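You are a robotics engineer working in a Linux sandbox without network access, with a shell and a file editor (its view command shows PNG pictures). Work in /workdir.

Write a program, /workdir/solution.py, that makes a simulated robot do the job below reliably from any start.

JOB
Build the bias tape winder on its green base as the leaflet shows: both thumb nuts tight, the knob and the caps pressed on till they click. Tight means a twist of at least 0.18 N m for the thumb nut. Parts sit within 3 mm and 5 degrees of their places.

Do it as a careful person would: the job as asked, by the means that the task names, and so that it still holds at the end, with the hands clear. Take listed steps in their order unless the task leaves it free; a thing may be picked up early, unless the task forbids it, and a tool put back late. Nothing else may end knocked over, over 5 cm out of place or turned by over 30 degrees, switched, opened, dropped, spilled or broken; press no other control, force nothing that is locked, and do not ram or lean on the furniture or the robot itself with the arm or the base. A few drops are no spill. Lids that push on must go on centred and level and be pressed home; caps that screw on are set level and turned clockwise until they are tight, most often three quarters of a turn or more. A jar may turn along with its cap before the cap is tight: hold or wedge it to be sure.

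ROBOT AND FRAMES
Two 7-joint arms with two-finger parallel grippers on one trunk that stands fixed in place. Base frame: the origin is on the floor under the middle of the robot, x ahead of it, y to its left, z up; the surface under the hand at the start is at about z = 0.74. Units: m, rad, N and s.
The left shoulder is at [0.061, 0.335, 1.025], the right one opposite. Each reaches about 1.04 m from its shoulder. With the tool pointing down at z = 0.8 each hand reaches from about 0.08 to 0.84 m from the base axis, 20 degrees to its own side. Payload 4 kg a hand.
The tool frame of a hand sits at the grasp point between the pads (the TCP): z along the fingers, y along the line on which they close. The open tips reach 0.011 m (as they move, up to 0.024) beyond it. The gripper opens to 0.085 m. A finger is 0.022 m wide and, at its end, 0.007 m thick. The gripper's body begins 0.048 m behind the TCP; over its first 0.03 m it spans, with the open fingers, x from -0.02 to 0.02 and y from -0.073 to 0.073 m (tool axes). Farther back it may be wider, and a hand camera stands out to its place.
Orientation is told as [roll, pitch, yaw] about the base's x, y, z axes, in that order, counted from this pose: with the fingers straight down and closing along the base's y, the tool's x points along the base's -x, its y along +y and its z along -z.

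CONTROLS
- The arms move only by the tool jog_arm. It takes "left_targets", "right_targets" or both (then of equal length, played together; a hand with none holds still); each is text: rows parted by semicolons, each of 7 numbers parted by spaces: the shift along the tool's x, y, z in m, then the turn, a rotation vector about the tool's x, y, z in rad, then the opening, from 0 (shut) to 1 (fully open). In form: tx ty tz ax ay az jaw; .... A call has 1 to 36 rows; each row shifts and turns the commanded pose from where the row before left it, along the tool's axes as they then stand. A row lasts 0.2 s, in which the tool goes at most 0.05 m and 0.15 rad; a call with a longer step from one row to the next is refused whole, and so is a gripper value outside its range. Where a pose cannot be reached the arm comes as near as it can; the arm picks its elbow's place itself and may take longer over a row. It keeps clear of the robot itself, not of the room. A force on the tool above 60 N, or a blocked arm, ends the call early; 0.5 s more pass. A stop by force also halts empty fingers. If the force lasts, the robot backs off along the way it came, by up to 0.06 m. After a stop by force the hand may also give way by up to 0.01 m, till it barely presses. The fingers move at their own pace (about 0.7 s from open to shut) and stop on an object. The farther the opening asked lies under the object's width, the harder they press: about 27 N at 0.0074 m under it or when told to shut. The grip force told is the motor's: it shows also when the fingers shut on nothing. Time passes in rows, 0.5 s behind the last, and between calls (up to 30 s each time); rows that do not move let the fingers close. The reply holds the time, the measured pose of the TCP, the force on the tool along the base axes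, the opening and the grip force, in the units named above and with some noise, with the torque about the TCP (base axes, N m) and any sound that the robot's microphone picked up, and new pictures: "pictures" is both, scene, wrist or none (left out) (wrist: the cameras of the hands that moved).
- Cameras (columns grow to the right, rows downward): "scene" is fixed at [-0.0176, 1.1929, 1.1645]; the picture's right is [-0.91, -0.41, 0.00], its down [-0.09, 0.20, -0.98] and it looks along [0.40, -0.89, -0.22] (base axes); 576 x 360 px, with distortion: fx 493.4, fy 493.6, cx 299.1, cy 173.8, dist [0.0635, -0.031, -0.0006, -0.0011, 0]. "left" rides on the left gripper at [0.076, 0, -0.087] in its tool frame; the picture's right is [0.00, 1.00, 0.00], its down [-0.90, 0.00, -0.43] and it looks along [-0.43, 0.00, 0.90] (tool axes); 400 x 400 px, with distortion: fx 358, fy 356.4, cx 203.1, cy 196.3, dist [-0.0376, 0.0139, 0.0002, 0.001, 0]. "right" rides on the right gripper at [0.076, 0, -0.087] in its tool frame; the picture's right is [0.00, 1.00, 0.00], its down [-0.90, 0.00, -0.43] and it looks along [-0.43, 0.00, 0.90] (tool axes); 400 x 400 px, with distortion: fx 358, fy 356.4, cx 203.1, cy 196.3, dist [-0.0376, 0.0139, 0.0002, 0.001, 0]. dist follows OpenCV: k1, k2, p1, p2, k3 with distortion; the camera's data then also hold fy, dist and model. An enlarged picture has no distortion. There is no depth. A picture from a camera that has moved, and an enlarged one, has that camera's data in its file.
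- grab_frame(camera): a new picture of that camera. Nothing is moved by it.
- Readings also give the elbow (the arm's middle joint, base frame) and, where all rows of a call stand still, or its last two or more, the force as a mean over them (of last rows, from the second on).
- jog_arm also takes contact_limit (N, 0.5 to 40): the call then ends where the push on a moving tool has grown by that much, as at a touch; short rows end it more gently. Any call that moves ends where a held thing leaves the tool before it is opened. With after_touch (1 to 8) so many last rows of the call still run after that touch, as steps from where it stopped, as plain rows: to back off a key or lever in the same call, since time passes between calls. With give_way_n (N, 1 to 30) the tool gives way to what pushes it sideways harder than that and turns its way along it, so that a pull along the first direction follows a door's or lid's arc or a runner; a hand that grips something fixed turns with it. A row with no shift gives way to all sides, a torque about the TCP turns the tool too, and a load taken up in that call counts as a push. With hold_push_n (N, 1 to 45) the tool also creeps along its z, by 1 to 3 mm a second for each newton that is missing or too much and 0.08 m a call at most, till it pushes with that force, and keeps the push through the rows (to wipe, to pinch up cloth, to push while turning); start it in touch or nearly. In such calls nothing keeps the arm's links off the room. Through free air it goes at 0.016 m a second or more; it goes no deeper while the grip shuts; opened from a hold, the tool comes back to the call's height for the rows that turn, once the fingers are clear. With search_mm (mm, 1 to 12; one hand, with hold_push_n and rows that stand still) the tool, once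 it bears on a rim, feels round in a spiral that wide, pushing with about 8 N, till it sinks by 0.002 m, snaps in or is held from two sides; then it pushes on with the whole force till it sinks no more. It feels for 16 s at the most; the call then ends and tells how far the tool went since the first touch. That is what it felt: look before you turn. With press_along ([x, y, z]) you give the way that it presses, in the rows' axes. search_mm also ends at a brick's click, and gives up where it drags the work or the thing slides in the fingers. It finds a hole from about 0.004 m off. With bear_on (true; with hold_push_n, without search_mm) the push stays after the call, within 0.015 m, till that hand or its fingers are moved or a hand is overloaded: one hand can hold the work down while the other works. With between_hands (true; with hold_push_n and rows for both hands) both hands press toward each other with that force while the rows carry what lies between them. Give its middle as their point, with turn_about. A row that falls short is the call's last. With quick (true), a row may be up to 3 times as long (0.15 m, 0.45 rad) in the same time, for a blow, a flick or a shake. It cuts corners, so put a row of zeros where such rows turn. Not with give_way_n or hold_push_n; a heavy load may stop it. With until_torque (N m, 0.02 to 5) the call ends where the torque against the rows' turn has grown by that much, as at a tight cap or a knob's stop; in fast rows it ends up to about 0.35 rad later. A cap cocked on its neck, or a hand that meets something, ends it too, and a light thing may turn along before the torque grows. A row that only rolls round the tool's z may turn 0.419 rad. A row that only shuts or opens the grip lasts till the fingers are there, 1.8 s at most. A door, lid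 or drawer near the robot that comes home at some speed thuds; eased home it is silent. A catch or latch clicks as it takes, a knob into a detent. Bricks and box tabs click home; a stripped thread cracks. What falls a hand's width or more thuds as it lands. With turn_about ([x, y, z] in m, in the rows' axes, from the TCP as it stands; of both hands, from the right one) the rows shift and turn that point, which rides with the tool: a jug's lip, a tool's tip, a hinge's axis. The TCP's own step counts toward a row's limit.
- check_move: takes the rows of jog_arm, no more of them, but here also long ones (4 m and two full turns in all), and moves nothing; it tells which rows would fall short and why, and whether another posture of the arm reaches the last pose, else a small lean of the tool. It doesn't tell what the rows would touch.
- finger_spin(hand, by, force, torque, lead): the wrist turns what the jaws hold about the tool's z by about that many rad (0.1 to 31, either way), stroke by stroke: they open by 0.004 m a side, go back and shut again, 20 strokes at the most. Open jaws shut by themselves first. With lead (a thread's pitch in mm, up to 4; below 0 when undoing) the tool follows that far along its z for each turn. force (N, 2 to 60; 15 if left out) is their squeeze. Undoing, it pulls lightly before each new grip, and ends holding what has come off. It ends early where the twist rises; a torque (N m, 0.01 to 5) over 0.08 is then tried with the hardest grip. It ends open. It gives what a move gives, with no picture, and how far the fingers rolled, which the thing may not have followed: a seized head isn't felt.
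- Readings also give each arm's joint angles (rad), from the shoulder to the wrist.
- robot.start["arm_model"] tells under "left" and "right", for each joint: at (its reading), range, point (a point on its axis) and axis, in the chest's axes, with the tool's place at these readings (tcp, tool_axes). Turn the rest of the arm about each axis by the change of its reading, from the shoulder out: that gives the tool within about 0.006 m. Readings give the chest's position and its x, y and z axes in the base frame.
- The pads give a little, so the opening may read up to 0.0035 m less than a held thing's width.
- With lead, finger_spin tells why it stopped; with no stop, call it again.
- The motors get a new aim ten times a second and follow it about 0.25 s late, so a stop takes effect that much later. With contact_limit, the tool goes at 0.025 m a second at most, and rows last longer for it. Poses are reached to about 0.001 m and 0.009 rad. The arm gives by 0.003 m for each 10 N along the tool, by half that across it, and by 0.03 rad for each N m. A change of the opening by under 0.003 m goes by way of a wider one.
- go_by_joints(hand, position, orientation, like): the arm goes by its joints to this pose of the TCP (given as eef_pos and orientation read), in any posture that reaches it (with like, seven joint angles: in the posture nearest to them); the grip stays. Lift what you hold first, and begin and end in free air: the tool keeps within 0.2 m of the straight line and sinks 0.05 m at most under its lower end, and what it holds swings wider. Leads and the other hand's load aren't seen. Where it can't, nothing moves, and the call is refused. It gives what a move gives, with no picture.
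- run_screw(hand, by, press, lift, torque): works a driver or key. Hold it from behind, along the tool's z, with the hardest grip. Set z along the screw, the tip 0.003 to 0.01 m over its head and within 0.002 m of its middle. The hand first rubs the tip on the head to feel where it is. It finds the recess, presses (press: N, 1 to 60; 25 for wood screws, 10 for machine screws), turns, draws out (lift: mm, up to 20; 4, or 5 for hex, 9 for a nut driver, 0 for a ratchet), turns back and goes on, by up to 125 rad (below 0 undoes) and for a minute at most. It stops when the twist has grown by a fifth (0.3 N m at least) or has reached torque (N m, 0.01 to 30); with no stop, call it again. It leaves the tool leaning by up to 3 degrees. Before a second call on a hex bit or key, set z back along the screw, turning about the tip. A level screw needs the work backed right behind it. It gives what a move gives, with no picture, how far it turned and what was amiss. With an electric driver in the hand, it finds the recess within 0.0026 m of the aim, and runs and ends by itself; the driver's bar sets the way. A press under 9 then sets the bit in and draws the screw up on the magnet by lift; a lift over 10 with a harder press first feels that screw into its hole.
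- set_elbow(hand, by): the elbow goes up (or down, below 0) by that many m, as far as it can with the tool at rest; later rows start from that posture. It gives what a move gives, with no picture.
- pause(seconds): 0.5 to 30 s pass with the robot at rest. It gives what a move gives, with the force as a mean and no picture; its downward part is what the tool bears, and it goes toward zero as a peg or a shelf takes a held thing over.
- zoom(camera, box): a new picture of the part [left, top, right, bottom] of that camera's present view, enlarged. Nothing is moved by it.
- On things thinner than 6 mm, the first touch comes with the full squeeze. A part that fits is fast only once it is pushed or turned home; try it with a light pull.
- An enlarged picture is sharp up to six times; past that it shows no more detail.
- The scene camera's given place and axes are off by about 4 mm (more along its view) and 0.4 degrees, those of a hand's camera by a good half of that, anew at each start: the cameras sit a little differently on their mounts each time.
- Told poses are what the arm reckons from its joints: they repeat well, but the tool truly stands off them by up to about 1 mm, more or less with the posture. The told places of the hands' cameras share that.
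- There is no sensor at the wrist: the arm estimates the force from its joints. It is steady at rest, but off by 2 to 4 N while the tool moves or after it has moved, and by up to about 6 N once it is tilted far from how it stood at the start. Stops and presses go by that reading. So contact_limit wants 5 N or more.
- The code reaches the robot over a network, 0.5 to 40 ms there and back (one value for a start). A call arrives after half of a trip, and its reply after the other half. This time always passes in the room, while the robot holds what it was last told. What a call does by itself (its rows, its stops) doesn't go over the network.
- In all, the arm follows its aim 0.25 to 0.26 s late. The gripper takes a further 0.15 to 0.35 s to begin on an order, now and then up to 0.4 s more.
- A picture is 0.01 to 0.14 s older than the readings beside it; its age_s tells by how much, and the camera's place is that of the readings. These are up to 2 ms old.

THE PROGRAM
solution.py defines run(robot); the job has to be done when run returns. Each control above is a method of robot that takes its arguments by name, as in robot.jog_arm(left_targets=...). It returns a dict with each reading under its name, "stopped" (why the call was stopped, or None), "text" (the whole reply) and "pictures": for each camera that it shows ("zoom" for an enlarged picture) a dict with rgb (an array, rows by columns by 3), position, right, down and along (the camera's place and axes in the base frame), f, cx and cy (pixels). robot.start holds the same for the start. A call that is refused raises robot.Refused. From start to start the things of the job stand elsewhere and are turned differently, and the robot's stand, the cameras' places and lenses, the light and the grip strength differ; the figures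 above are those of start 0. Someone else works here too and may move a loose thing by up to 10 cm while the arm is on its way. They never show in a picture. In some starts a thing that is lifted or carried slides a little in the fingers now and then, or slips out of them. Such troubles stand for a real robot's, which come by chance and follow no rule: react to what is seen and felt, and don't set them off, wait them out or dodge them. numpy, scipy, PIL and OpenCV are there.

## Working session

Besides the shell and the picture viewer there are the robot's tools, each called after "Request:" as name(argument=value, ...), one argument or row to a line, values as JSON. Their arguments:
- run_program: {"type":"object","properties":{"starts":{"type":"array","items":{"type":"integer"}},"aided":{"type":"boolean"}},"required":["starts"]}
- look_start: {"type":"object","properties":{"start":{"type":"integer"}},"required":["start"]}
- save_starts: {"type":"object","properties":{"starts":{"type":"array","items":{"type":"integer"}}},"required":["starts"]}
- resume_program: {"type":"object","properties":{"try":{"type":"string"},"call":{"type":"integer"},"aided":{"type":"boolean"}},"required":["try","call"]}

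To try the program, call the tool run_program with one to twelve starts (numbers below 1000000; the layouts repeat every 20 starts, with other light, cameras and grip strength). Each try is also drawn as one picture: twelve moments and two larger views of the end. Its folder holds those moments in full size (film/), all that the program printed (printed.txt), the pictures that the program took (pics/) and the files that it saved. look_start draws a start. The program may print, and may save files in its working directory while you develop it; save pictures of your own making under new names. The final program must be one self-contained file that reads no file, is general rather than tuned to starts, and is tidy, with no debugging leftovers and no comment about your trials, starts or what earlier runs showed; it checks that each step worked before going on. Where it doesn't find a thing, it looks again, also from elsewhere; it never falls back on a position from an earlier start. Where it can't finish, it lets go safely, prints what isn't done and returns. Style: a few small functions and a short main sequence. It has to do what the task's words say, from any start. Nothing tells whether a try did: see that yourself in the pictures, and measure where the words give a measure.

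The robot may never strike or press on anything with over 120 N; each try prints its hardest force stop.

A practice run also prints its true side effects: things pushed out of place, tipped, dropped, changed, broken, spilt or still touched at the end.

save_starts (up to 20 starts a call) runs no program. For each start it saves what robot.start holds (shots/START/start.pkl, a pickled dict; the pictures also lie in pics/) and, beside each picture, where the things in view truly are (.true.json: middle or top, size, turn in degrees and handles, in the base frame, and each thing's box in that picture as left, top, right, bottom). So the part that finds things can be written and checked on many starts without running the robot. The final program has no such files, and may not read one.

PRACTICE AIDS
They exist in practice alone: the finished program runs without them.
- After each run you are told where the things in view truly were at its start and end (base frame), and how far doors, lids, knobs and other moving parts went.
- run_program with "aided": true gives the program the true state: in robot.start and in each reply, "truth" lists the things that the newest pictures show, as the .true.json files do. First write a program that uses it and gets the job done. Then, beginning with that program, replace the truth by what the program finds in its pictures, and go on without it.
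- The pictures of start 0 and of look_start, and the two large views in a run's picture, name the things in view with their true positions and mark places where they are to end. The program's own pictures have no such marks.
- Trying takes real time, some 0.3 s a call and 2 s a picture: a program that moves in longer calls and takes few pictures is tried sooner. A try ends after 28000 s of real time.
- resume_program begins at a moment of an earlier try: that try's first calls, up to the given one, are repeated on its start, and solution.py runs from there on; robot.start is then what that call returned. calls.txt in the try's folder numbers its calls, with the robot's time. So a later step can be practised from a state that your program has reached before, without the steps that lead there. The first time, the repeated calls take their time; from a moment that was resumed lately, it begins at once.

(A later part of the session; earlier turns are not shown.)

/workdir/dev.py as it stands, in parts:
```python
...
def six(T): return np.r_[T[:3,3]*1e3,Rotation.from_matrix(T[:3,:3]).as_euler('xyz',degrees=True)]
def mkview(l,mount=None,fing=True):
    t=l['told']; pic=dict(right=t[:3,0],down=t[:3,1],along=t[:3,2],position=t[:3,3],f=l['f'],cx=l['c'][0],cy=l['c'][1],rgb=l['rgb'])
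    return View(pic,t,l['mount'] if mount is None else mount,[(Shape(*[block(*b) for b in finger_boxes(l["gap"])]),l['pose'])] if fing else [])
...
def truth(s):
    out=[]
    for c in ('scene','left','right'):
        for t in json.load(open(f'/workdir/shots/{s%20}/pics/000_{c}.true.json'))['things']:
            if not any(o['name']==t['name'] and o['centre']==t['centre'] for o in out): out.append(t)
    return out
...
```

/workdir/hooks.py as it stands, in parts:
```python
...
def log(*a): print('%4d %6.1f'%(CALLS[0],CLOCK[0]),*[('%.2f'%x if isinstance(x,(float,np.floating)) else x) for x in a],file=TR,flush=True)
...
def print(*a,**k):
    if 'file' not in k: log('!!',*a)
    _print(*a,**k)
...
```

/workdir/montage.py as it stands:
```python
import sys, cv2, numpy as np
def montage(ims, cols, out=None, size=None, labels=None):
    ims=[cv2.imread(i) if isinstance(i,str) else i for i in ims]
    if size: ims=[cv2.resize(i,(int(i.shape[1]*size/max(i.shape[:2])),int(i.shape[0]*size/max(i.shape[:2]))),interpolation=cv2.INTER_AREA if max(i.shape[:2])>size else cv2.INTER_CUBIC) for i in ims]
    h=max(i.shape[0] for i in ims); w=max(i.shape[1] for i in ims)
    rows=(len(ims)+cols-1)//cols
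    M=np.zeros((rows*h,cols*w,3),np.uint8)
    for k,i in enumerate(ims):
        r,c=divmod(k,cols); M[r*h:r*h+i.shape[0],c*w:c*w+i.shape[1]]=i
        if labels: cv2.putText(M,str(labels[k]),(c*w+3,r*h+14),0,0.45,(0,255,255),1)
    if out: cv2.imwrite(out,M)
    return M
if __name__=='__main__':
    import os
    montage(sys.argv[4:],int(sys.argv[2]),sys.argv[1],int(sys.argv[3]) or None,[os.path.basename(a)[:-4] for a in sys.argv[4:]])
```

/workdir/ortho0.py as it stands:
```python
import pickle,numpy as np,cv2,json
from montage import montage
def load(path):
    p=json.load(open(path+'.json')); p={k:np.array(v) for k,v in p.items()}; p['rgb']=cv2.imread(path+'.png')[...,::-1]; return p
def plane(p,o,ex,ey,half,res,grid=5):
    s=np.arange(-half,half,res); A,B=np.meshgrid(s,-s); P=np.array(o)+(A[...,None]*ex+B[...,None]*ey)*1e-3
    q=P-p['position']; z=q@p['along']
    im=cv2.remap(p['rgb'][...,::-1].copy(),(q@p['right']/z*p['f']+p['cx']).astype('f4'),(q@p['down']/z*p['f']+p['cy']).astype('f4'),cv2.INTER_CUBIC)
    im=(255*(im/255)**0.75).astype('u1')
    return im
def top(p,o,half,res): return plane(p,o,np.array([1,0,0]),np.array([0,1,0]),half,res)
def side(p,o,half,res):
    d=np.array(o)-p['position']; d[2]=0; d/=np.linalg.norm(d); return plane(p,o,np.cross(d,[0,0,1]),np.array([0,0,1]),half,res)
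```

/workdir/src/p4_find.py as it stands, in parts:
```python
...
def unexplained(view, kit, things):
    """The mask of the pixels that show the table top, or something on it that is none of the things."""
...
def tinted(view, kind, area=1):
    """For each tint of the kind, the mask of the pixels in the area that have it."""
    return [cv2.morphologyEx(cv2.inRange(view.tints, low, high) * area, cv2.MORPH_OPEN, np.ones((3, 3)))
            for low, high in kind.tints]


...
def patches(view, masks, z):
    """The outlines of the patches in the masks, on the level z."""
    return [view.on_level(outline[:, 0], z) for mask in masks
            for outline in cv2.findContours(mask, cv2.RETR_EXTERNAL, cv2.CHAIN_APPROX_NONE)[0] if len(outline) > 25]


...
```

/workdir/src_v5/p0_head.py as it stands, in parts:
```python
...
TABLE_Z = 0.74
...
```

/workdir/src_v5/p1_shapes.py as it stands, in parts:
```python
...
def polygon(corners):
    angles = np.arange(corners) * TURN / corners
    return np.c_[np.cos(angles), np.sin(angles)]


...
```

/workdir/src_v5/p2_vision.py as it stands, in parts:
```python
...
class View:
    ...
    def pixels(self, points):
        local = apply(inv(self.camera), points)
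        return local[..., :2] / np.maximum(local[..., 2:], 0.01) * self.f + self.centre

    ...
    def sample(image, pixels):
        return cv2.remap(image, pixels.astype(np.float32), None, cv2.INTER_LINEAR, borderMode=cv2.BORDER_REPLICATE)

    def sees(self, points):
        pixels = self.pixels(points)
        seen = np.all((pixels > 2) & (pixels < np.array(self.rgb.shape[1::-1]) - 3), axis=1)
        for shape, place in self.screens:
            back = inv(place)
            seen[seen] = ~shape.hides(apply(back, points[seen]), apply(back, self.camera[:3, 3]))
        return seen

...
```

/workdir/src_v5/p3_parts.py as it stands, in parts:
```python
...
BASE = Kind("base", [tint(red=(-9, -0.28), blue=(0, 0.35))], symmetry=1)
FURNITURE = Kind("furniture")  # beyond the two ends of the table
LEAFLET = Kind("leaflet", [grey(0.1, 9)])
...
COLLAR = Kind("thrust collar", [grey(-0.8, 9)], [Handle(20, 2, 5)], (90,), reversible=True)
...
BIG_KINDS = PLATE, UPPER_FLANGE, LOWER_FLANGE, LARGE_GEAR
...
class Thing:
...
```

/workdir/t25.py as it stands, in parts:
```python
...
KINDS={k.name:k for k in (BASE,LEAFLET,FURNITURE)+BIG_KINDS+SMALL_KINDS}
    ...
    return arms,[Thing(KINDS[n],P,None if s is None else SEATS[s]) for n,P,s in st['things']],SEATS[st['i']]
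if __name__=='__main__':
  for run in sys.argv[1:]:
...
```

Request:
run_program(
  starts=[142,136,128,140,139,137,123,124,126,129,131,133],
)

```text
start 142: the program ran to its end; ended at 1019 s after 445 calls; force stops 0; side effects: none; picture: runs/033_start142/film.png
truly, at the start (base frame, m): thrust collar middle [0.4, 0.09, 0.745], turned 52.0 degrees; thrust collar middle [0.478, 0.33, 0.745], turned -95.0 degrees; thrust collar middle [0.406, 0.453, 0.745], turned -145.0 degrees; large gear middle [0.613, 0.286, 0.762], turned -160.0 degrees; idler gear middle [0.827, 0.445, 0.751], turned 113.0 degrees; small gear middle [0.448, 0.396, 0.762], turned 11.0 degrees; bridge pillar middle [0.598, 0.43, 0.756], turned 59.0 degrees; bridge pillar middle [0.581, 0.366, 0.756], turned 87.0 degrees; bridge plate middle [0.709, 0.121, 0.744], turned -91.0 degrees; crank arm middle [0.403, 0.249, 0.756], turned 1.0 degrees; lower reel flange middle [0.401, -0.273, 0.748], turned -121.0 degrees; reel core middle [0.539, -0.326, 0.752], turned -95.0 degrees; upper reel flange middle [0.727, -0.193, 0.748], turned -1.0 degrees; guide roller middle [0.632, -0.3, 0.756], turned 52.0 degrees; thumb nut middle [0.447, -0.037, 0.748], turned 83.0 degrees; thumb nut middle [0.521, -0.18, 0.748], turned -165.0 degrees
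truly, at the end (base frame, m): thrust collar middle [0.567, 0.133, 0.759], turned 64.0 degrees; thrust collar middle [0.567, 0.057, 0.759], turned -95.0 degrees; large gear middle [0.567, 0.133, 0.787], turned -179.0 degrees; idler gear middle [0.567, 0.057, 0.775], turned 41.0 degrees; small gear middle [0.567, 0.005, 0.786], turned 1.0 degrees; bridge pillar middle [0.567, -0.077, 0.77], turned 3.0 degrees; bridge pillar middle [0.567, 0.208, 0.77], turned 75.0 degrees; bridge plate middle [0.566, 0.066, 0.791], turned -90.0 degrees; crank arm middle [0.568, 0.114, 0.813], turned -88.0 degrees; lower reel flange middle [0.567, 0.005, 0.805], turned -89.0 degrees; reel core middle [0.568, 0.006, 0.813], turned -63.0 degrees; upper reel flange middle [0.567, 0.005, 0.834], turned 14.0 degrees; guide roller middle [0.523, -0.042, 0.81], turned 81.0 degrees; thumb nut middle [0.567, 0.208, 0.803], turned 106.0 degrees; thumb nut middle [0.567, -0.077, 0.803], turned 178.0 degrees; crank knob middle [0.568, 0.088, 0.827], turned -155.0 degrees
the winder is built

start 136: the program ran to its end; ended at 1047 s after 460 calls; force stops 0; side effects: none; picture: runs/033_start136/film.png
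truly, at the start (base frame, m): thrust collar middle [0.748, 0.376, 0.745], turned 124.0 degrees; thrust collar middle [0.744, 0.49, 0.745], turned -65.0 degrees; thrust collar middle [0.599, 0.331, 0.745], turned -27.0 degrees; large gear middle [0.553, 0.428, 0.762], turned -94.0 degrees; idler gear middle [0.828, 0.424, 0.751], turned 34.0 degrees; small gear middle [0.494, 0.336, 0.762], turned 92.0 degrees; bridge pillar middle [0.46, 0.476, 0.756], turned 17.0 degrees; bridge pillar middle [0.445, 0.526, 0.756], turned 172.0 degrees; bridge plate middle [0.711, 0.175, 0.744], turned -75.0 degrees; crank arm middle [0.415, 0.333, 0.756], turned -74.0 degrees; lower reel flange middle [0.469, -0.172, 0.748], turned 136.0 degrees; reel core middle [0.437, 0.047, 0.752], turned 84.0 degrees; upper reel flange middle [0.723, -0.102, 0.748], turned -90.0 degrees; guide roller middle [0.537, -0.303, 0.756], turned 61.0 degrees; thumb nut middle [0.45, 0.246, 0.748], turned 112.0 degrees; thumb nut middle [0.429, 0.113, 0.748], turned -158.0 degrees
truly, at the end (base frame, m): thrust collar middle [0.567, 0.055, 0.759], turned 72.0 degrees; thrust collar middle [0.567, 0.107, 0.759], turned -110.0 degrees; thrust collar middle [0.567, 0.183, 0.759], turned -44.0 degrees; large gear middle [0.567, 0.183, 0.786], turned -89.0 degrees; idler gear middle [0.567, 0.107, 0.775], turned -41.0 degrees; small gear middle [0.567, 0.055, 0.786], turned 89.0 degrees; bridge pillar middle [0.567, 0.258, 0.77], turned -13.0 degrees; bridge pillar middle [0.567, -0.027, 0.77], turned 110.0 degrees; bridge plate middle [0.567, 0.115, 0.791], turned -90.0 degrees; crank arm middle [0.568, 0.163, 0.813], turned -89.0 degrees; lower reel flange middle [0.566, 0.054, 0.805], turned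 179.0 degrees; reel core middle [0.567, 0.054, 0.813], turned 93.0 degrees; upper reel flange middle [0.567, 0.055, 0.834], turned -76.0 degrees; thumb nut middle [0.567, -0.027, 0.803], turned 109.0 degrees; thumb nut middle [0.567, 0.258, 0.803], turned -124.0 degrees; crank knob middle [0.568, 0.137, 0.828], turned -171.0 degrees
the idler gear is not where it was; looking for it
the winder is built

start 128: the program ran to its end; ended at 1072 s after 471 calls; force stops 0; side effects: none; picture: runs/033_start128/film.png
truly, at the start (base frame, m): thrust collar middle [0.74, 0.428, 0.745], turned 149.0 degrees; thrust collar middle [0.489, 0.366, 0.745], turned 44.0 degrees; thrust collar middle [0.728, 0.089, 0.745], turned -4.0 degrees; large gear middle [0.483, 0.282, 0.762], turned 85.0 degrees; idler gear middle [0.833, 0.305, 0.751], turned 47.0 degrees; small gear middle [0.579, 0.31, 0.762], turned -53.0 degrees; bridge pillar middle [0.537, 0.443, 0.756], turned 178.0 degrees; bridge pillar middle [0.679, 0.267, 0.756], turned -50.0 degrees; bridge plate middle [0.667, 0.002, 0.744], turned -94.0 degrees; crank arm middle [0.432, -0.051, 0.756], turned -149.0 degrees; lower reel flange middle [0.493, -0.362, 0.748], turned 13.0 degrees; reel core middle [0.815, -0.355, 0.752], turned -63.0 degrees; upper reel flange middle [0.76, -0.164, 0.748], turned 92.0 degrees; guide roller middle [0.69, -0.251, 0.756], turned 39.0 degrees; thumb nut middle [0.648, 0.388, 0.748], turned 160.0 degrees; thumb nut middle [0.432, 0.12, 0.748], turned 63.0 degrees
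truly, at the end (base frame, m): thrust collar middle [0.567, 0.007, 0.759], turned 104.0 degrees; thrust collar middle [0.567, 0.083, 0.759], turned 0.0 degrees; thrust collar middle [0.567, -0.045, 0.759], turned -4.0 degrees; large gear middle [0.567, 0.083, 0.787], turned 91.0 degrees; idler gear middle [0.567, 0.006, 0.775], turned -9.0 degrees; small gear middle [0.567, -0.045, 0.786], turned -88.0 degrees; bridge pillar middle [0.567, -0.127, 0.77], turned 166.0 degrees; bridge pillar middle [0.567, 0.158, 0.77], turned -69.0 degrees; bridge plate middle [0.567, 0.016, 0.791], turned -90.0 degrees; crank arm middle [0.568, 0.064, 0.813], turned -89.0 degrees; upper reel flange middle [0.567, -0.045, 0.834], turned 105.0 degrees; thumb nut middle [0.567, 0.158, 0.803], turned 104.0 degrees; thumb nut middle [0.567, -0.127, 0.803], turned 10.0 degrees; axle cap middle [0.567, -0.045, 0.851], turned -135.0 degrees; red tape gun middle [0.591, 0.581, 0.769], turned 10.0 degrees
the thrust collar does not show in its place; looking for it
the fingers missed the thrust collar; looking for it
the winder is built

start 140: the program ran to its end; ended at 1275 s after 536 calls; force stops 0; side effects: none; picture: runs/033_start140/film.png
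truly, at the start (base frame, m): thrust collar middle [0.398, 0.368, 0.745], turned -70.0 degrees; thrust collar middle [0.737, 0.205, 0.745], turned -124.0 degrees; thrust collar middle [0.36, 0.06, 0.745], turned -48.0 degrees; large gear middle [0.463, 0.217, 0.762], turned 104.0 degrees; idler gear middle [0.637, 0.156, 0.751], turned 45.0 degrees; small gear middle [0.337, 0.358, 0.762], turned -146.0 degrees; bridge pillar middle [0.343, 0.264, 0.756], turned 44.0 degrees; bridge pillar middle [0.549, 0.171, 0.756], turned -128.0 degrees; bridge plate middle [0.613, -0.08, 0.744], turned 61.0 degrees; crank arm middle [0.353, -0.031, 0.756], turned 52.0 degrees; lower reel flange middle [0.663, -0.413, 0.748], turned -167.0 degrees; reel core middle [0.611, -0.294, 0.752], turned -103.0 degrees; upper reel flange middle [0.463, -0.312, 0.748], turned 12.0 degrees; guide roller middle [0.379, -0.307, 0.756], turned 17.0 degrees; thumb nut middle [0.322, 0.132, 0.748], turned -155.0 degrees; thumb nut middle [0.336, -0.149, 0.748], turned 147.0 degrees
truly, at the end (base frame, m): thrust collar middle [0.467, -0.043, 0.759], turned -117.0 degrees; thrust collar middle [0.467, -0.095, 0.759], turned -163.0 degrees; thrust collar middle [0.467, 0.033, 0.759], turned -64.0 degrees; large gear middle [0.467, 0.033, 0.787], turned 91.0 degrees; idler gear middle [0.467, -0.043, 0.775], turned 25.0 degrees; small gear middle [0.467, -0.095, 0.786], turned 89.0 degrees; bridge pillar middle [0.467, -0.177, 0.77], turned -28.0 degrees; bridge pillar middle [0.467, 0.108, 0.77], turned -130.0 degrees; bridge plate middle [0.467, -0.035, 0.791], turned -90.0 degrees; crank arm middle [0.468, 0.014, 0.813], turned -88.0 degrees; lower reel flange middle [0.468, -0.095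, 0.805], turned -91.0 degrees; reel core middle [0.468, -0.096, 0.813], turned -71.0 degrees; upper reel flange middle [0.467, -0.095, 0.834], turned 40.0 degrees; guide roller middle [0.423, -0.142, 0.81], turned 45.0 degrees; thumb nut middle [0.467, 0.108, 0.803], turned 163.0 degrees; thumb nut middle [0.467, -0.177, 0.803], turned 155.0 degrees
the thrust collar does not show in its place; looking for it
a part has slipped out of the right hand; looking for it
the winder is built

start 139: the program ran to its end; ended at 986 s after 437 calls; force stops 0; side effects: none; picture: runs/033_start139/film.png
truly, at the start (base frame, m): thrust collar middle [0.725, 0.227, 0.745], turned 176.0 degrees; thrust collar middle [0.497, 0.185, 0.745], turned 103.0 degrees; thrust collar middle [0.378, 0.367, 0.745], turned -53.0 degrees; large gear middle [0.411, 0.211, 0.762], turned 90.0 degrees; idler gear middle [0.306, 0.28, 0.751], turned 94.0 degrees; small gear middle [0.615, 0.273, 0.762], turned 93.0 degrees; bridge pillar middle [0.372, 0.066, 0.756], turned 64.0 degrees; bridge pillar middle [0.53, 0.267, 0.756], turned 119.0 degrees; bridge plate middle [0.601, 0.016, 0.744], turned -110.0 degrees; crank arm middle [0.353, -0.004, 0.756], turned -139.0 degrees; lower reel flange middle [0.423, -0.287, 0.748], turned -78.0 degrees; reel core middle [0.383, -0.421, 0.752], turned 32.0 degrees; upper reel flange middle [0.626, -0.32, 0.748], turned -100.0 degrees; guide roller middle [0.331, -0.106, 0.756], turned 38.0 degrees; thumb nut middle [0.503, 0.321, 0.748], turned -101.0 degrees; thumb nut middle [0.315, 0.146, 0.748], turned 64.0 degrees
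truly, at the end (base frame, m): thrust collar middle [0.467, -0.043, 0.759], turned 146.0 degrees; thrust collar middle [0.467, 0.033, 0.759], turned 88.0 degrees; thrust collar middle [0.467, -0.095, 0.759], turned -94.0 degrees; large gear middle [0.467, 0.033, 0.787], turned 91.0 degrees; idler gear middle [0.467, -0.043, 0.775], turned 57.0 degrees; small gear middle [0.467, -0.095, 0.786], turned 90.0 degrees; bridge pillar middle [0.467, -0.177, 0.77], turned -16.0 degrees; bridge pillar middle [0.467, 0.108, 0.77], turned 98.0 degrees; bridge plate middle [0.468, -0.035, 0.791], turned -90.0 degrees; crank arm middle [0.468, 0.014, 0.813], turned -89.0 degrees; lower reel flange middle [0.467, -0.095, 0.805], turned -91.0 degrees; reel core middle [0.467, -0.095, 0.813], turned 77.0 degrees; upper reel flange middle [0.467, -0.095, 0.834], turned -71.0 degrees; guide roller middle [0.423, -0.142, 0.81], turned 28.0 degrees; thumb nut middle [0.467, 0.108, 0.803], turned -156.0 degrees; thumb nut middle [0.467, -0.177, 0.803], turned -10.0 degrees
the winder is built

start 137: the program ran to its end; ended at 1473 s after 650 calls; force stops 0; side effects: none; picture: runs/033_start137/film.png
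truly, at the start (base frame, m): thrust collar middle [0.348, 0.288, 0.745], turned -135.0 degrees; thrust collar middle [0.536, 0.169, 0.745], turned 130.0 degrees; thrust collar middle [0.585, 0.221, 0.745], turned -154.0 degrees; large gear middle [0.45, 0.26, 0.762], turned -80.0 degrees; idler gear middle [0.682, 0.26, 0.751], turned -150.0 degrees; small gear middle [0.545, 0.296, 0.762], turned 10.0 degrees; bridge pillar middle [0.658, 0.08, 0.756], turned -89.0 degrees; bridge pillar middle [0.711, 0.391, 0.756], turned 68.0 degrees; bridge plate middle [0.585, -0.04, 0.744], turned -98.0 degrees; crank arm middle [0.345, 0.014, 0.756], turned 101.0 degrees; lower reel flange middle [0.347, -0.334, 0.748], turned -107.0 degrees; reel core middle [0.678, -0.342, 0.752], turned 71.0 degrees; upper reel flange middle [0.548, -0.297, 0.748], turned 0.0 degrees; guide roller middle [0.351, -0.163, 0.756], turned -27.0 degrees; thumb nut middle [0.315, 0.119, 0.748], turned 122.0 degrees; thumb nut middle [0.319, 0.184, 0.748], turned 91.0 degrees
truly, at the end (base frame, m): thrust collar middle [0.348, 0.288, 0.745], turned -135.0 degrees; thrust collar middle [0.536, 0.169, 0.745], turned 130.0 degrees; thrust collar middle [0.585, 0.221, 0.745], turned -154.0 degrees; large gear middle [0.45, 0.26, 0.762], turned -80.0 degrees; idler gear middle [0.682, 0.26, 0.751], turned -150.0 degrees; small gear middle [0.545, 0.296, 0.762], turned 10.0 degrees; bridge pillar middle [0.658, 0.08, 0.756], turned -89.0 degrees; bridge pillar middle [0.711, 0.391, 0.756], turned 68.0 degrees; bridge plate middle [0.585, -0.04, 0.744], turned -98.0 degrees; crank arm middle [0.345, 0.014, 0.756], turned 101.0 degrees; lower reel flange middle [0.347, -0.334, 0.748], turned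 -107.0 degrees; reel core middle [0.678, -0.342, 0.752], turned 71.0 degrees; upper reel flange middle [0.548, -0.297, 0.748], turned 0.0 degrees; guide roller middle [0.351, -0.163, 0.756], turned -27.0 degrees; thumb nut middle [0.315, 0.119, 0.748], turned 122.0 degrees; thumb nut middle [0.319, 0.184, 0.748], turned 91.0 degrees
giving up: a thrust collar is not to be found
not done: thrust collar, thrust collar, thrust collar, large gear, idler gear, small gear, bridge pillar, bridge pillar, bridge plate, thumb nut, thumb nut, guide roller, crank arm, lower reel flange, knob, reel core, upper reel flange, cap, cap

start 123: the program ran to its end; ended at 1072 s after 461 calls; force stops 0; side effects: none; picture: runs/033_start123/film.png
truly, at the start (base frame, m): thrust collar middle [0.473, 0.428, 0.745], turned 169.0 degrees; thrust collar middle [0.382, 0.242, 0.745], turned -126.0 degrees; thrust collar middle [0.741, 0.422, 0.745], turned 162.0 degrees; large gear middle [0.538, 0.313, 0.762], turned -53.0 degrees; idler gear middle [0.684, 0.317, 0.751], turned -89.0 degrees; small gear middle [0.614, 0.466, 0.762], turned 39.0 degrees; bridge pillar middle [0.437, 0.181, 0.756], turned 80.0 degrees; bridge pillar middle [0.365, 0.337, 0.756], turned 95.0 degrees; bridge plate middle [0.688, 0.049, 0.744], turned -80.0 degrees; crank arm middle [0.391, -0.086, 0.756], turned -171.0 degrees; lower reel flange middle [0.431, -0.293, 0.748], turned -150.0 degrees; reel core middle [0.463, -0.185, 0.752], turned -53.0 degrees; upper reel flange middle [0.698, -0.197, 0.748], turned 169.0 degrees; guide roller middle [0.571, -0.233, 0.756], turned 178.0 degrees; thumb nut middle [0.369, 0.294, 0.748], turned 0.0 degrees; thumb nut middle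 [0.412, 0.033, 0.748], turned -139.0 degrees
truly, at the end (base frame, m): thrust collar middle [0.517, 0.057, 0.759], turned 121.0 degrees; thrust collar middle [0.517, 0.133, 0.759], turned -141.0 degrees; thrust collar middle [0.517, 0.005, 0.759], turned 110.0 degrees; large gear middle [0.517, 0.133, 0.787], turned -90.0 degrees; idler gear middle [0.517, 0.057, 0.775], turned -122.0 degrees; small gear middle [0.517, 0.005, 0.786], turned 0.0 degrees; bridge pillar middle [0.517, 0.208, 0.77], turned -13.0 degrees; bridge pillar middle [0.517, -0.077, 0.77], turned 64.0 degrees; bridge plate middle [0.517, 0.065, 0.791], turned -90.0 degrees; crank arm middle [0.518, 0.114, 0.813], turned -90.0 degrees; lower reel flange middle [0.517, 0.005, 0.805], turned -90.0 degrees; reel core middle [0.516, 0.005, 0.813], turned -37.0 degrees; upper reel flange middle [0.517, 0.005, 0.834], turned -161.0 degrees; guide roller middle [0.473, -0.042, 0.81], turned -166.0 degrees; thumb nut middle [0.517, -0.077, 0.803], turned 104.0 degrees; thumb nut middle [0.517, 0.208, 0.803], turned 162.0 degrees
a part has slipped out of the left hand; looking for it
the winder is built

start 124: the program ran to its end; ended at 993 s after 438 calls; force stops 0; side effects: none; picture: runs/033_start124/film.png
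truly, at the start (base frame, m): thrust collar middle [0.464, 0.483, 0.745], turned -110.0 degrees; thrust collar middle [0.36, 0.491, 0.745], turned 32.0 degrees; thrust collar middle [0.516, 0.463, 0.745], turned 30.0 degrees; large gear middle [0.493, 0.33, 0.762], turned 88.0 degrees; idler gear middle [0.668, 0.215, 0.751], turned 89.0 degrees; small gear middle [0.407, 0.203, 0.762], turned -109.0 degrees; bridge pillar middle [0.404, 0.274, 0.756], turned 179.0 degrees; bridge pillar middle [0.687, 0.344, 0.756], turned 73.0 degrees; bridge plate middle [0.716, -0.203, 0.744], turned 89.0 degrees; crank arm middle [0.412, 0.027, 0.756], turned 104.0 degrees; lower reel flange middle [0.46, -0.215, 0.748], turned -91.0 degrees; reel core middle [0.653, 0.036, 0.752], turned -167.0 degrees; upper reel flange middle [0.622, -0.235, 0.748], turned -83.0 degrees; guide roller middle [0.466, -0.123, 0.756], turned 30.0 degrees; thumb nut middle [0.364, 0.135, 0.748], turned 26.0 degrees; thumb nut middle [0.359, -0.068, 0.748], turned -35.0 degrees
truly, at the end (base frame, m): thrust collar middle [0.517, 0.133, 0.759], turned -15.0 degrees; large gear middle [0.517, 0.133, 0.787], turned 90.0 degrees; idler gear middle [0.517, 0.057, 0.775], turned 74.0 degrees; small gear middle [0.517, 0.005, 0.786], turned -91.0 degrees; bridge pillar middle [0.517, -0.077, 0.77], turned 144.0 degrees; bridge pillar middle [0.517, 0.208, 0.77], turned 52.0 degrees; bridge plate middle [0.517, 0.065, 0.791], turned -90.0 degrees; crank arm middle [0.517, 0.114, 0.813], turned -89.0 degrees; lower reel flange middle [0.517, 0.005, 0.805], turned -91.0 degrees; reel core middle [0.518, 0.004, 0.813], turned 180.0 degrees; upper reel flange middle [0.517, 0.005, 0.834], turned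 -53.0 degrees; guide roller middle [0.473, -0.042, 0.81], turned 118.0 degrees; thumb nut middle [0.517, -0.077, 0.803], turned -5.0 degrees; thumb nut middle [0.517, 0.208, 0.803], turned -18.0 degrees; crank knob middle [0.517, 0.088, 0.827], turned -95.0 degrees; axle cap middle [0.517, 0.005, 0.851], turned -137.0 degrees
the winder is built

start 126: the program ran to its end; ended at 583 s after 266 calls; force stops 0; side effects: none; picture: runs/033_start126/film.png
truly, at the start (base frame, m): thrust collar middle [0.493, 0.452, 0.745], turned -18.0 degrees; thrust collar middle [0.436, 0.365, 0.745], turned 143.0 degrees; thrust collar middle [0.374, 0.137, 0.745], turned -171.0 degrees; large gear middle [0.42, 0.22, 0.762], turned 101.0 degrees; idler gear middle [0.647, 0.264, 0.751], turned -102.0 degrees; small gear middle [0.572, 0.37, 0.762], turned -37.0 degrees; bridge pillar middle [0.754, 0.29, 0.756], turned 111.0 degrees; bridge pillar middle [0.512, 0.238, 0.756], turned 52.0 degrees; bridge plate middle [0.648, -0.019, 0.744], turned -87.0 degrees; crank arm middle [0.341, -0.081, 0.756], turned 138.0 degrees; lower reel flange middle [0.476, -0.243, 0.748], turned -92.0 degrees; reel core middle [0.497, -0.341, 0.752], turned 24.0 degrees; upper reel flange middle [0.678, -0.333, 0.748], turned 37.0 degrees; guide roller middle [0.569, -0.203, 0.756], turned 41.0 degrees; thumb nut middle [0.368, 0.423, 0.748], turned -6.0 degrees; thumb nut middle [0.393, 0.083, 0.748], turned -79.0 degrees
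truly, at the end (base frame, m): thrust collar middle [0.517, 0.082, 0.759], turned -46.0 degrees; thrust collar middle [0.517, -0.045, 0.759], turned 93.0 degrees; thrust collar middle [0.517, 0.007, 0.759], turned -173.0 degrees; large gear middle [0.517, 0.083, 0.786], turned 98.0 degrees; idler gear middle [0.633, -0.073, 0.759], turned -122.0 degrees; small gear middle [0.572, 0.37, 0.762], turned -37.0 degrees; bridge pillar middle [0.754, 0.29, 0.756], turned 111.0 degrees; bridge pillar middle [0.512, 0.238, 0.756], turned 52.0 degrees; bridge plate middle [0.648, -0.019, 0.744], turned -87.0 degrees; crank arm middle [0.341, -0.081, 0.756], turned 138.0 degrees; lower reel flange middle [0.476, -0.243, 0.748], turned -92.0 degrees; reel core middle [0.497, -0.341, 0.752], turned 24.0 degrees; upper reel flange middle [0.678, -0.333, 0.748], turned 37.0 degrees; guide roller middle [0.569, -0.203, 0.756], turned 41.0 degrees; thumb nut middle [0.368, 0.423, 0.748], turned -6.0 degrees; thumb nut middle [0.393, 0.083, 0.748], turned -79.0 degrees
a part has slipped out of the right hand; looking for it
a part has slipped out of the left hand; looking for it
giving up: a idler gear is not to be found
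not done: idler gear, small gear, bridge pillar, bridge pillar, bridge plate, thumb nut, thumb nut, guide roller, crank arm, lower reel flange, knob, reel core, upper reel flange, cap, cap

start 129: the program ran to its end; ended at 981 s after 431 calls; force stops 0; side effects: none; picture: runs/033_start129/film.png
truly, at the start (base frame, m): thrust collar middle [0.713, 0.406, 0.745], turned 82.0 degrees; thrust collar middle [0.561, 0.369, 0.745], turned 136.0 degrees; thrust collar middle [0.467, 0.39, 0.745], turned 155.0 degrees; large gear middle [0.441, 0.278, 0.762], turned -77.0 degrees; idler gear middle [0.58, 0.275, 0.751], turned 54.0 degrees; small gear middle [0.395, 0.402, 0.762], turned 138.0 degrees; bridge pillar middle [0.312, 0.101, 0.756], turned 3.0 degrees; bridge pillar middle [0.467, 0.438, 0.756], turned 16.0 degrees; bridge plate middle [0.653, 0.013, 0.744], turned -99.0 degrees; crank arm middle [0.371, 0.011, 0.756], turned 115.0 degrees; lower reel flange middle [0.488, -0.227, 0.748], turned -102.0 degrees; reel core middle [0.468, -0.347, 0.752], turned -14.0 degrees; upper reel flange middle [0.672, -0.361, 0.748], turned 33.0 degrees; guide roller middle [0.702, -0.247, 0.756], turned -63.0 degrees; thumb nut middle [0.337, 0.291, 0.748], turned -28.0 degrees; thumb nut middle [0.359, 0.124, 0.748], turned -92.0 degrees
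truly, at the end (base frame, m): thrust collar middle [0.467, 0.083, 0.759], turned 106.0 degrees; thrust collar middle [0.467, -0.045, 0.759], turned 134.0 degrees; large gear middle [0.467, 0.083, 0.787], turned -90.0 degrees; idler gear middle [0.467, 0.007, 0.775], turned 24.0 degrees; small gear middle [0.467, -0.045, 0.786], turned 91.0 degrees; bridge pillar middle [0.467, -0.127, 0.77], turned 33.0 degrees; bridge pillar middle [0.467, 0.158, 0.77], turned -10.0 degrees; bridge plate middle [0.467, 0.015, 0.791], turned -90.0 degrees; crank arm middle [0.467, 0.064, 0.813], turned -90.0 degrees; lower reel flange middle [0.467, -0.045, 0.805], turned -89.0 degrees; reel core middle [0.467, -0.045, 0.813], turned 15.0 degrees; upper reel flange middle [0.467, -0.045, 0.834], turned 79.0 degrees; guide roller middle [0.423, -0.092, 0.81], turned -33.0 degrees; thumb nut middle [0.467, -0.127, 0.803], turned -37.0 degrees; thumb nut middle [0.467, 0.158, 0.803], turned -117.0 degrees; crank knob middle [0.466, 0.038, 0.827], turned 28.0 degrees
the winder is built

start 131: the program ran to its end; ended at 966 s after 437 calls; force stops 0; side effects: none; picture: runs/033_start131/film.png
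truly, at the start (base frame, m): thrust collar middle [0.4, 0.266, 0.745], turned -16.0 degrees; thrust collar middle [0.45, 0.477, 0.745], turned 161.0 degrees; thrust collar middle [0.655, 0.413, 0.745], turned -169.0 degrees; large gear middle [0.424, 0.365, 0.762], turned 159.0 degrees; idler gear middle [0.757, 0.376, 0.751], turned 92.0 degrees; small gear middle [0.61, 0.215, 0.762], turned 74.0 degrees; bridge pillar middle [0.337, 0.221, 0.756], turned 128.0 degrees; bridge pillar middle [0.642, 0.303, 0.756], turned -9.0 degrees; bridge plate middle [0.706, 0.077, 0.744], turned 102.0 degrees; crank arm middle [0.421, 0.125, 0.756], turned 87.0 degrees; lower reel flange middle [0.463, -0.155, 0.748], turned 42.0 degrees; reel core middle [0.46, -0.277, 0.752], turned 105.0 degrees; upper reel flange middle [0.617, -0.266, 0.748], turned 70.0 degrees; guide roller middle [0.683, -0.154, 0.756], turned -155.0 degrees; thumb nut middle [0.617, 0.116, 0.748], turned 176.0 degrees; thumb nut middle [0.592, -0.009, 0.748], turned -177.0 degrees
truly, at the end (base frame, m): thrust collar middle [0.517, 0.005, 0.759], turned -33.0 degrees; thrust collar middle [0.517, 0.057, 0.759], turned 117.0 degrees; thrust collar middle [0.517, 0.133, 0.759], turned 161.0 degrees; large gear middle [0.517, 0.133, 0.787], turned 90.0 degrees; idler gear middle [0.517, 0.057, 0.775], turned 41.0 degrees; small gear middle [0.517, 0.005, 0.786], turned 90.0 degrees; bridge pillar middle [0.517, -0.077, 0.77], turned 100.0 degrees; bridge pillar middle [0.517, 0.208, 0.77], turned -24.0 degrees; bridge plate middle [0.517, 0.066, 0.791], turned -90.0 degrees; crank arm middle [0.518, 0.114, 0.813], turned -89.0 degrees; lower reel flange middle [0.517, 0.005, 0.805], turned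 90.0 degrees; reel core middle [0.517, 0.004, 0.813], turned 136.0 degrees; upper reel flange middle [0.517, 0.005, 0.834], turned 101.0 degrees; guide roller middle [0.473, -0.042, 0.81], turned -117.0 degrees; thumb nut middle [0.517, 0.208, 0.803], turned 152.0 degrees; crank knob middle [0.518, 0.088, 0.827], turned -87.0 degrees
the winder is built

start 133: the program ran to its end; ended at 985 s after 441 calls; force stops 0; side effects: none; picture: runs/033_start133/film.png
truly, at the start (base frame, m): thrust collar middle [0.725, 0.267, 0.745], turned -108.0 degrees; thrust collar middle [0.527, 0.221, 0.745], turned 51.0 degrees; thrust collar middle [0.388, 0.328, 0.745], turned -9.0 degrees; large gear middle [0.42, 0.206, 0.762], turned -105.0 degrees; idler gear middle [0.503, 0.314, 0.751], turned -90.0 degrees; small gear middle [0.418, 0.399, 0.762], turned 66.0 degrees; bridge pillar middle [0.657, 0.264, 0.756], turned -133.0 degrees; bridge pillar middle [0.643, 0.182, 0.756], turned 81.0 degrees; bridge plate middle [0.648, -0.026, 0.744], turned 75.0 degrees; crank arm middle [0.399, -0.048, 0.756], turned -179.0 degrees; lower reel flange middle [0.381, -0.35, 0.748], turned -103.0 degrees; reel core middle [0.51, -0.386, 0.752], turned 139.0 degrees; upper reel flange middle [0.646, -0.277, 0.748], turned -90.0 degrees; guide roller middle [0.573, -0.221, 0.756], turned -59.0 degrees; thumb nut middle [0.39, 0.033, 0.748], turned -96.0 degrees; thumb nut middle [0.378, -0.231, 0.748], turned -143.0 degrees
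truly, at the end (base frame, m): thrust collar middle [0.517, 0.007, 0.759], turned -142.0 degrees; thrust collar middle [0.517, 0.083, 0.759], turned 35.0 degrees; thrust collar middle [0.517, -0.045, 0.759], turned -61.0 degrees; large gear middle [0.517, 0.083, 0.787], turned -90.0 degrees; idler gear middle [0.517, 0.007, 0.775], turned -122.0 degrees; small gear middle [0.517, -0.045, 0.786], turned -1.0 degrees; bridge pillar middle [0.517, 0.158, 0.77], turned -154.0 degrees; bridge pillar middle [0.517, -0.127, 0.77], turned 51.0 degrees; bridge plate middle [0.517, 0.016, 0.791], turned -90.0 degrees; crank arm middle [0.517, 0.064, 0.813], turned -90.0 degrees; lower reel flange middle [0.517, -0.045, 0.805], turned -91.0 degrees; reel core middle [0.517, -0.045, 0.813], turned -178.0 degrees; upper reel flange middle [0.517, -0.045, 0.834], turned -61.0 degrees; guide roller middle [0.473, -0.092, 0.81], turned -44.0 degrees; thumb nut middle [0.517, 0.158, 0.803], turned -124.0 degrees; thumb nut middle [0.517, -0.127, 0.803], turned -154.0 degrees
the winder is built
```

```bash
cd /workdir; cut -c1-200 runs/033_start137/trace.txt | head -50; awk '/===== 4/,/===== 9/' runs/033_start126/trace.txt | cut -c1-220
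```

```text
  46   76.7 found 16 [array([467. , -35. , -90.1]), array([467.3, -34.8, -90.1])]
  61  125.0   locate 14 thrust collar from [ 467. -102.  750.] at [468. -91. 736.] tilt 90 agr [0. 0. 0.]
  73  151.3   locate 17 thrust collar from [ 467. -101.  804.] at [471. -94. 830.] tilt 90 agr [0.05 0.55 0.05]
  85  179.5   locate 20 thrust collar from [ 467. -124.  750.] at [467. -95. 765.] tilt 88 agr [0.08 0.31 0.27]
 100  212.5   locate 24 thrust collar from [464. -99. 804.] at [467. -95. 826.] tilt 90 agr [0.04 0.01 0.58]
 114  244.4   locate 27 thrust collar from [468.  33. 804.] at [469.  39. 800.] tilt 90 agr [0.07 0.02 0.64]
 128  273.4   locate 30 thrust collar from [ 298. -334.  750.] at [ 299. -339.  736.] tilt 88 agr [0.26 0.24 0.23]
 145  309.6   locate 34 thrust collar from [302. 142. 750.] at [319. 126. 749.] tilt 35 agr [0.19 0.25 0.4 ]
 159  337.8   locate 37 thrust collar from [519. -42. 750.] at [512. -55. 745.] tilt 90 agr [0.65 0.32 0.45]
 173  369.8   locate 40 thrust collar from [470.  29. 804.] at [468.  36. 777.] tilt 90 agr [0.03 0.02 0.7 ]
 190  410.8   locate 44 thrust collar from [ 504. -163.  750.] at [ 474. -214.  672.] tilt 16 agr [0.   0.77 0.  ]
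 202  436.8   locate 47 thrust collar from [457. -42. 804.] at [466. -44. 783.] tilt 90 agr [0.04 0.52 0.03]
 216  469.6   locate 50 thrust collar from [489.  47. 750.] at [480.  36. 741.] tilt 90 agr [0. 0. 0.]
 233  507.5   locate 54 thrust collar from [ 499. -111.  750.] at [ 503. -104.  741.] tilt 0 agr [0. 0. 0.]
 247  538.8   locate 57 thrust collar from [507.  92. 750.] at [464.  94. 729.] tilt 42 agr [0. 0. 0.]
 259  564.7   locate 60 thrust collar from [489. 139. 750.] at [506. 127. 733.] tilt 69 agr [0.   0.4  0.37]
 283  622.6   locate 65 thrust collar from [520. -88. 750.] at [512. -93. 744.] tilt 90 agr [0.66 0.27 0.44]
 296  660.9   locate 68 thrust collar from [ 789. -155.  750.] at [ 760. -172.  781.] tilt 58 agr [0.41 0.21 0.33]
 311  698.7   locate 72 thrust collar from [ 293. -381.  750.] at [ 274. -369.  765.] tilt 86 agr [0.54 0.09 0.03]
 323  724.6   locate 75 thrust collar from [ 313. -358.  750.] at [ 309. -344.  736.] tilt 90 agr [0.49 0.47 0.54]
 335  750.7   locate 78 thrust collar from [ 520. -155.  750.] at [ 546. -166.  775.] tilt 84 agr [0.2 0.3 0.1]
 352  790.2   locate 82 thrust collar from [473.  21. 750.] at [464.  27. 774.] tilt 90 agr [0.05 0.04 0.84]
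 364  817.8   locate 85 thrust collar from [508. 121. 804.] at [519. 106. 776.] tilt 91 agr [0.01 0.19 0.52]
 376  846.5   locate 88 thrust collar from [509. 113. 750.] at [469.  97. 706.] tilt 48 agr [0. 0. 0.]
 393  882.6   locate 92 thrust collar from [ 417. -195.  750.] at [ 411. -189.  743.] tilt 90 agr [0.56 0.61 0.39]
 405  909.8   locate 95 thrust collar from [ 474. -175.  750.] at [ 466. -182.  794.] tilt 71 agr [0.05 0.01 0.6 ]
 417  936.8   locate 98 thrust collar from [ 425. -144.  804.] at [ 420. -141.  757.] tilt 64 agr [0.19 0.33 0.03]
 434  972.4   locate 102 thrust collar from [508. 267. 750.] at [482. 274. 734.] tilt 49 agr [0.09 0.2  0.25]
 446  999.5   locate 105 thrust collar from [409.  83. 750.] at [404.  72. 769.] tilt 90 agr [0.22 0.1  0.39]
 458 1026.5   locate 108 thrust collar from [417. 125. 750.] at [414. 126. 738.] tilt 14 agr [0.37 0.33 0.46]
 475 1067.6   locate 112 thrust collar from [ 530. -313.  750.] at [ 549. -297.  752.] tilt 5 agr [0.43 0.46 0.45]
 487 1094.1   locate 115 thrust collar from [ 499. -194.  750.] at [ 513. -185.  746.] tilt 83 agr [0.7  0.18 0.54]
 500 1134.5   locate 118 thrust collar from [ 866. -370.  750.] at [ 843. -370.  821.] tilt 50 agr [0.19 0.03 0.06]
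 517 1172.2   locate 122 thrust collar from [499. 126. 750.] at [512. 124. 743.] tilt 89 agr [0.51 0.35 0.2 ]
 529 1199.3   locate 125 thrust collar from [487. 270. 750.] at [481. 265. 728.] tilt 90 agr [0.   0.54 0.  ]
 546 1241.6   locate 129 thrust collar from [ 654. -493.  750.] at [ 645. -501.  793.] tilt 95 agr [0.52 0.2  0.01]
 559 1268.7   locate 132 thrust collar from [ 351. -491.  750.] at [ 339. -500.  767.] tilt 97 agr [0.54 0.3  0.06]
 576 1302.1   locate 136 thrust collar from [325. 188. 750.] at [327. 186. 746.] tilt 90 agr [0.27 0.25 0.49]
 593 1339.5   locate 140 thrust collar from [ 504. -493.  750.] at [ 508. -511.  741.] tilt 81 agr [0.33 0.25 0.13]
 616 1397.9   locate 145 thrust collar from [ 800. -242.  750.] at [ 820. -235.  715.] tilt 90 agr [0.06 0.17 0.24]
 633 1434.2   locate 149 thrust collar from [496. 416. 750.] at [500. 417. 749.] tilt 92 agr [0.1  0.57 0.34]
 645 1460.3   locate 152 thrust collar from [521. 404. 750.] at [521. 416. 747.] tilt 88 agr [0.08 0.61 0.32]
 645 1460.3 !! giving up: a thrust collar is not to be found
 645 1460.3 !! not done: thrust collar, thrust collar, thrust collar, large gear, idler gear, small gear, bridge pillar, bridge pillar, bridge plate, thumb nut, thumb nut, guide roller, crank arm, low
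 146  320.3 ===== 4 idler gear real 406
 146  320.3   state
 150  326.2   fit 34 inspect l agr 0.69 d [ 0.2  0.  -0.   0.  -0.   0.1]
 150  326.2   plan left 0.11 leans [0. 0.] drop 0 at [647.1 263.2 740.    0.    0.    3.8] to [ 8.1  0.  10.   0.   0.  57.2]
 154  335.2   fit 35 inspect l agr 0.72 d [-0.3  0.  -0.  -0.   0.   0.1]
 157  344.3   > jog_arm {} z 906.8 F [-0.1, -1.0, -0.1] T [0.06, 0.14, 0.09] gap 13.70 0.10 stopped in row 19 (left hand): the held thing left the tool; the commanded pose is now the measured one
 157  344.3 !! a part has slipped out of the left hand; looking for it
 170  362.1   locate 36 idler gear from [527.  18. 769.] at [525.  28. 813.] tilt 25 agr [0.04 0.05 0.06]
 262  575.7 !! giving up: a idler gear is not to be found
 262  575.7 !! not done: idler gear, small gear, bridge pillar, bridge pillar, bridge plate, thumb nut, thumb nut, guide roller, crank arm, lower reel flange, knob, reel core, upper reel flange, cap, cap
```

```bash
cd /workdir && cat > t41.py <<'E'
from dev import *
run=sys.argv[1]; L=pickle.load(open(f'runs/{run}/log.pkl','rb')); s=int(run.split('start')[1])
print([(n,six(P)[:2].round()) for n,P in L[13]['things']])
mount={l['arm']:l['mount'] for l in L}
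V=[mkview(l,mount[l['arm']]) for l in L[1:5]]; ims=[]
for v in V:
    im=v.rgb[...,::-1].copy()
    m=tinted(v,COLLAR)[0]; cv2.drawContours(im,cv2.findContours(m,cv2.RETR_LIST,1)[0],-1,(255,0,255),1); ims.append(im)
    for t in truth(s):
        if 'collar' in t['name'] and v.sees(np.array([t['centre']]))[0]:
            P=np.array(t['centre'])+np.c_[polygon(12)*0.008,np.full(12,0.005)]
            print(t['centre'],v.pixels(P).mean(0).round(),np.median(v.sample(v.tints,v.pixels(P)[None])[0],0),np.median(v.sample(v.rgb,v.pixels(P)[None])[0],0),np.median(v.rgb,(0,1)))
cv2.imwrite('v/a.png',np.vstack([np.hstack(ims[:2]),np.hstack(ims[2:])]))
E
python t41.py 033_start137
```

```text
[('base', array([467., -35.])), ('furniture', array([466., -36.])), ('bridge plate', array([586., -40.])), ('upper reel flange', array([ 548., -296.])), ('lower reel flange', array([ 347., -334.])), ('large gear', array([451., 259.])), ('leaflet', array([576., 216.])), ('crank arm', array([349.,  -4.])), ('thumb nut', array([319., 183.])), ('thumb nut', array([315., 119.])), ('small gear', array([545., 296.])), ('reel core', array([ 678., -342.])), ('knob', array([ 472., -301.])), ('bridge pillar', array([782., -13.])), ('guide roller', array([ 351., -162.])), ('cap', array([ 630., -419.])), ('cap', array([ 677., -174.])), ('thrust collar', array([348., 287.])), ('thrust collar', array([536., 169.]))]
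[0.348, 0.288, 0.745] [246. 396.] [-0.23 -0.14  0.24] [83.  78.5 71. ] [109.  95.  69.]
[0.536, 0.169, 0.745] [ 71. 296.] [-0.94 -0.09  0.21] [33.5 29.5 24. ] [109.  95.  69.]
[0.585, 0.221, 0.745] [ 29. 340.] [-1.09 -0.12  0.23] [26.5 23.5 19.5] [109.  95.  69.]
[0.348, 0.288, 0.745] [252. 175.] [ 0.24 -0.15  0.27] [152.  147.5 141.5] [132. 108.  73.]
[0.536, 0.169, 0.745] [54. 47.] [ 0.24 -0.17  0.26] [150.  148.5 139. ] [132. 108.  73.]
[0.585, 0.221, 0.745] [  7. 104.] [ 0.07 -0.17  0.25] [122.5 122.  110.5] [132. 108.  73.]
[0.536, 0.169, 0.745] [302.  47.] [ 0.72 -0.17  0.31] [254.5 253.5 251. ] [133. 109.  75.]
[0.585, 0.221, 0.745] [248. 105.] [ 0.72 -0.18  0.32] [255. 255. 255.] [133. 109.  75.]
[0.536, 0.169, 0.745] [269. 298.] [-0.14 -0.13  0.23] [88.  84.5 76. ] [115.  95.  69.]
[0.585, 0.221, 0.745] [222. 342.] [-0.24 -0.13  0.21] [77.  72.5 64. ] [115.  95.  69.]
```

View /workdir/v/a.png

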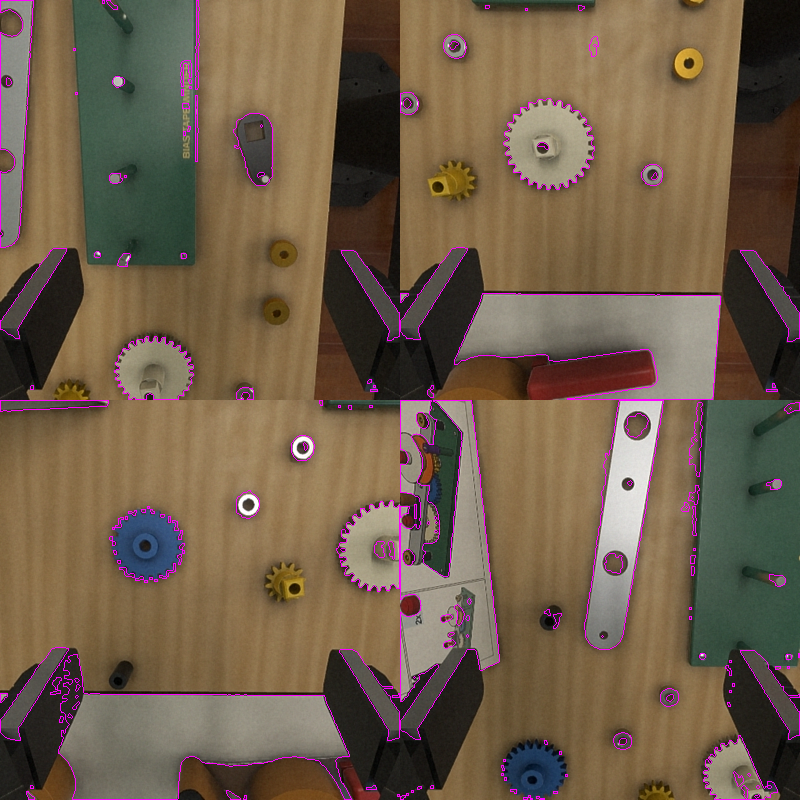

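```bash
cd /workdir && cat > t37.py <<'E'
from t25 import *
def survey_views(run):
    L=pickle.load(open(f'runs/{run}/log.pkl','rb')); k=[i for i,l in enumerate(L) if l['tag']=='/survey']
    mount={l['arm']:l['mount'] for l in L}; th=[Thing(KINDS[n],P) for n,P in L[k[3]+1]['things']]
    return [mkview(l,mount[l['arm']]) for l in L[k[0]-4:k[0]]+L[k[2]-4:k[2]]],th
if __name__=='__main__':
    V,th=survey_views(sys.argv[1]); th=[t for t in th if t.kind in (BASE,FURNITURE)+BIG_KINDS]; ims=[]
    for v in V:
        m=tinted(v,LEAFLET,unexplained(v,th[0].place,th))[0]; im=v.rgb[...,::-1].copy()
        cv2.drawContours(im,cv2.findContours(m,cv2.RETR_EXTERNAL,1)[0],-1,(255,0,255),1); ims.append(im)
        print([(np.round(np.array(cv2.minAreaRect(p[:,:2].astype('f4'))[:2]).ravel()*1e3).tolist()) for p in patches(v,[m],TABLE_Z) if p[:,0].min()>th[0].place[0,3]+0.1])
    cv2.imwrite('v/a.png',np.vstack([np.hstack(ims[:4]),np.hstack(ims[4:])]))
E
python t37.py 033_start137
```

```text
[]
[]
[[583.0, 219.0, 21.0, 21.0]]
[[779.0, -10.0, 31.0, 8.0], [804.0, -22.0, 11.0, 6.0], [761.0, 29.0, 309.0, 103.0], [787.0, -82.0, 86.0, 27.0]]
[]
[]
[[780.0, -216.0, 37.0, 30.0], [777.0, -242.0, 78.0, 85.0]]
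[[745.0, -285.0, 14.0, 52.0], [779.0, 2.0, 29.0, 7.0], [785.0, 46.0, 11.0, 7.0], [766.0, -98.0, 81.0, 302.0]]
```

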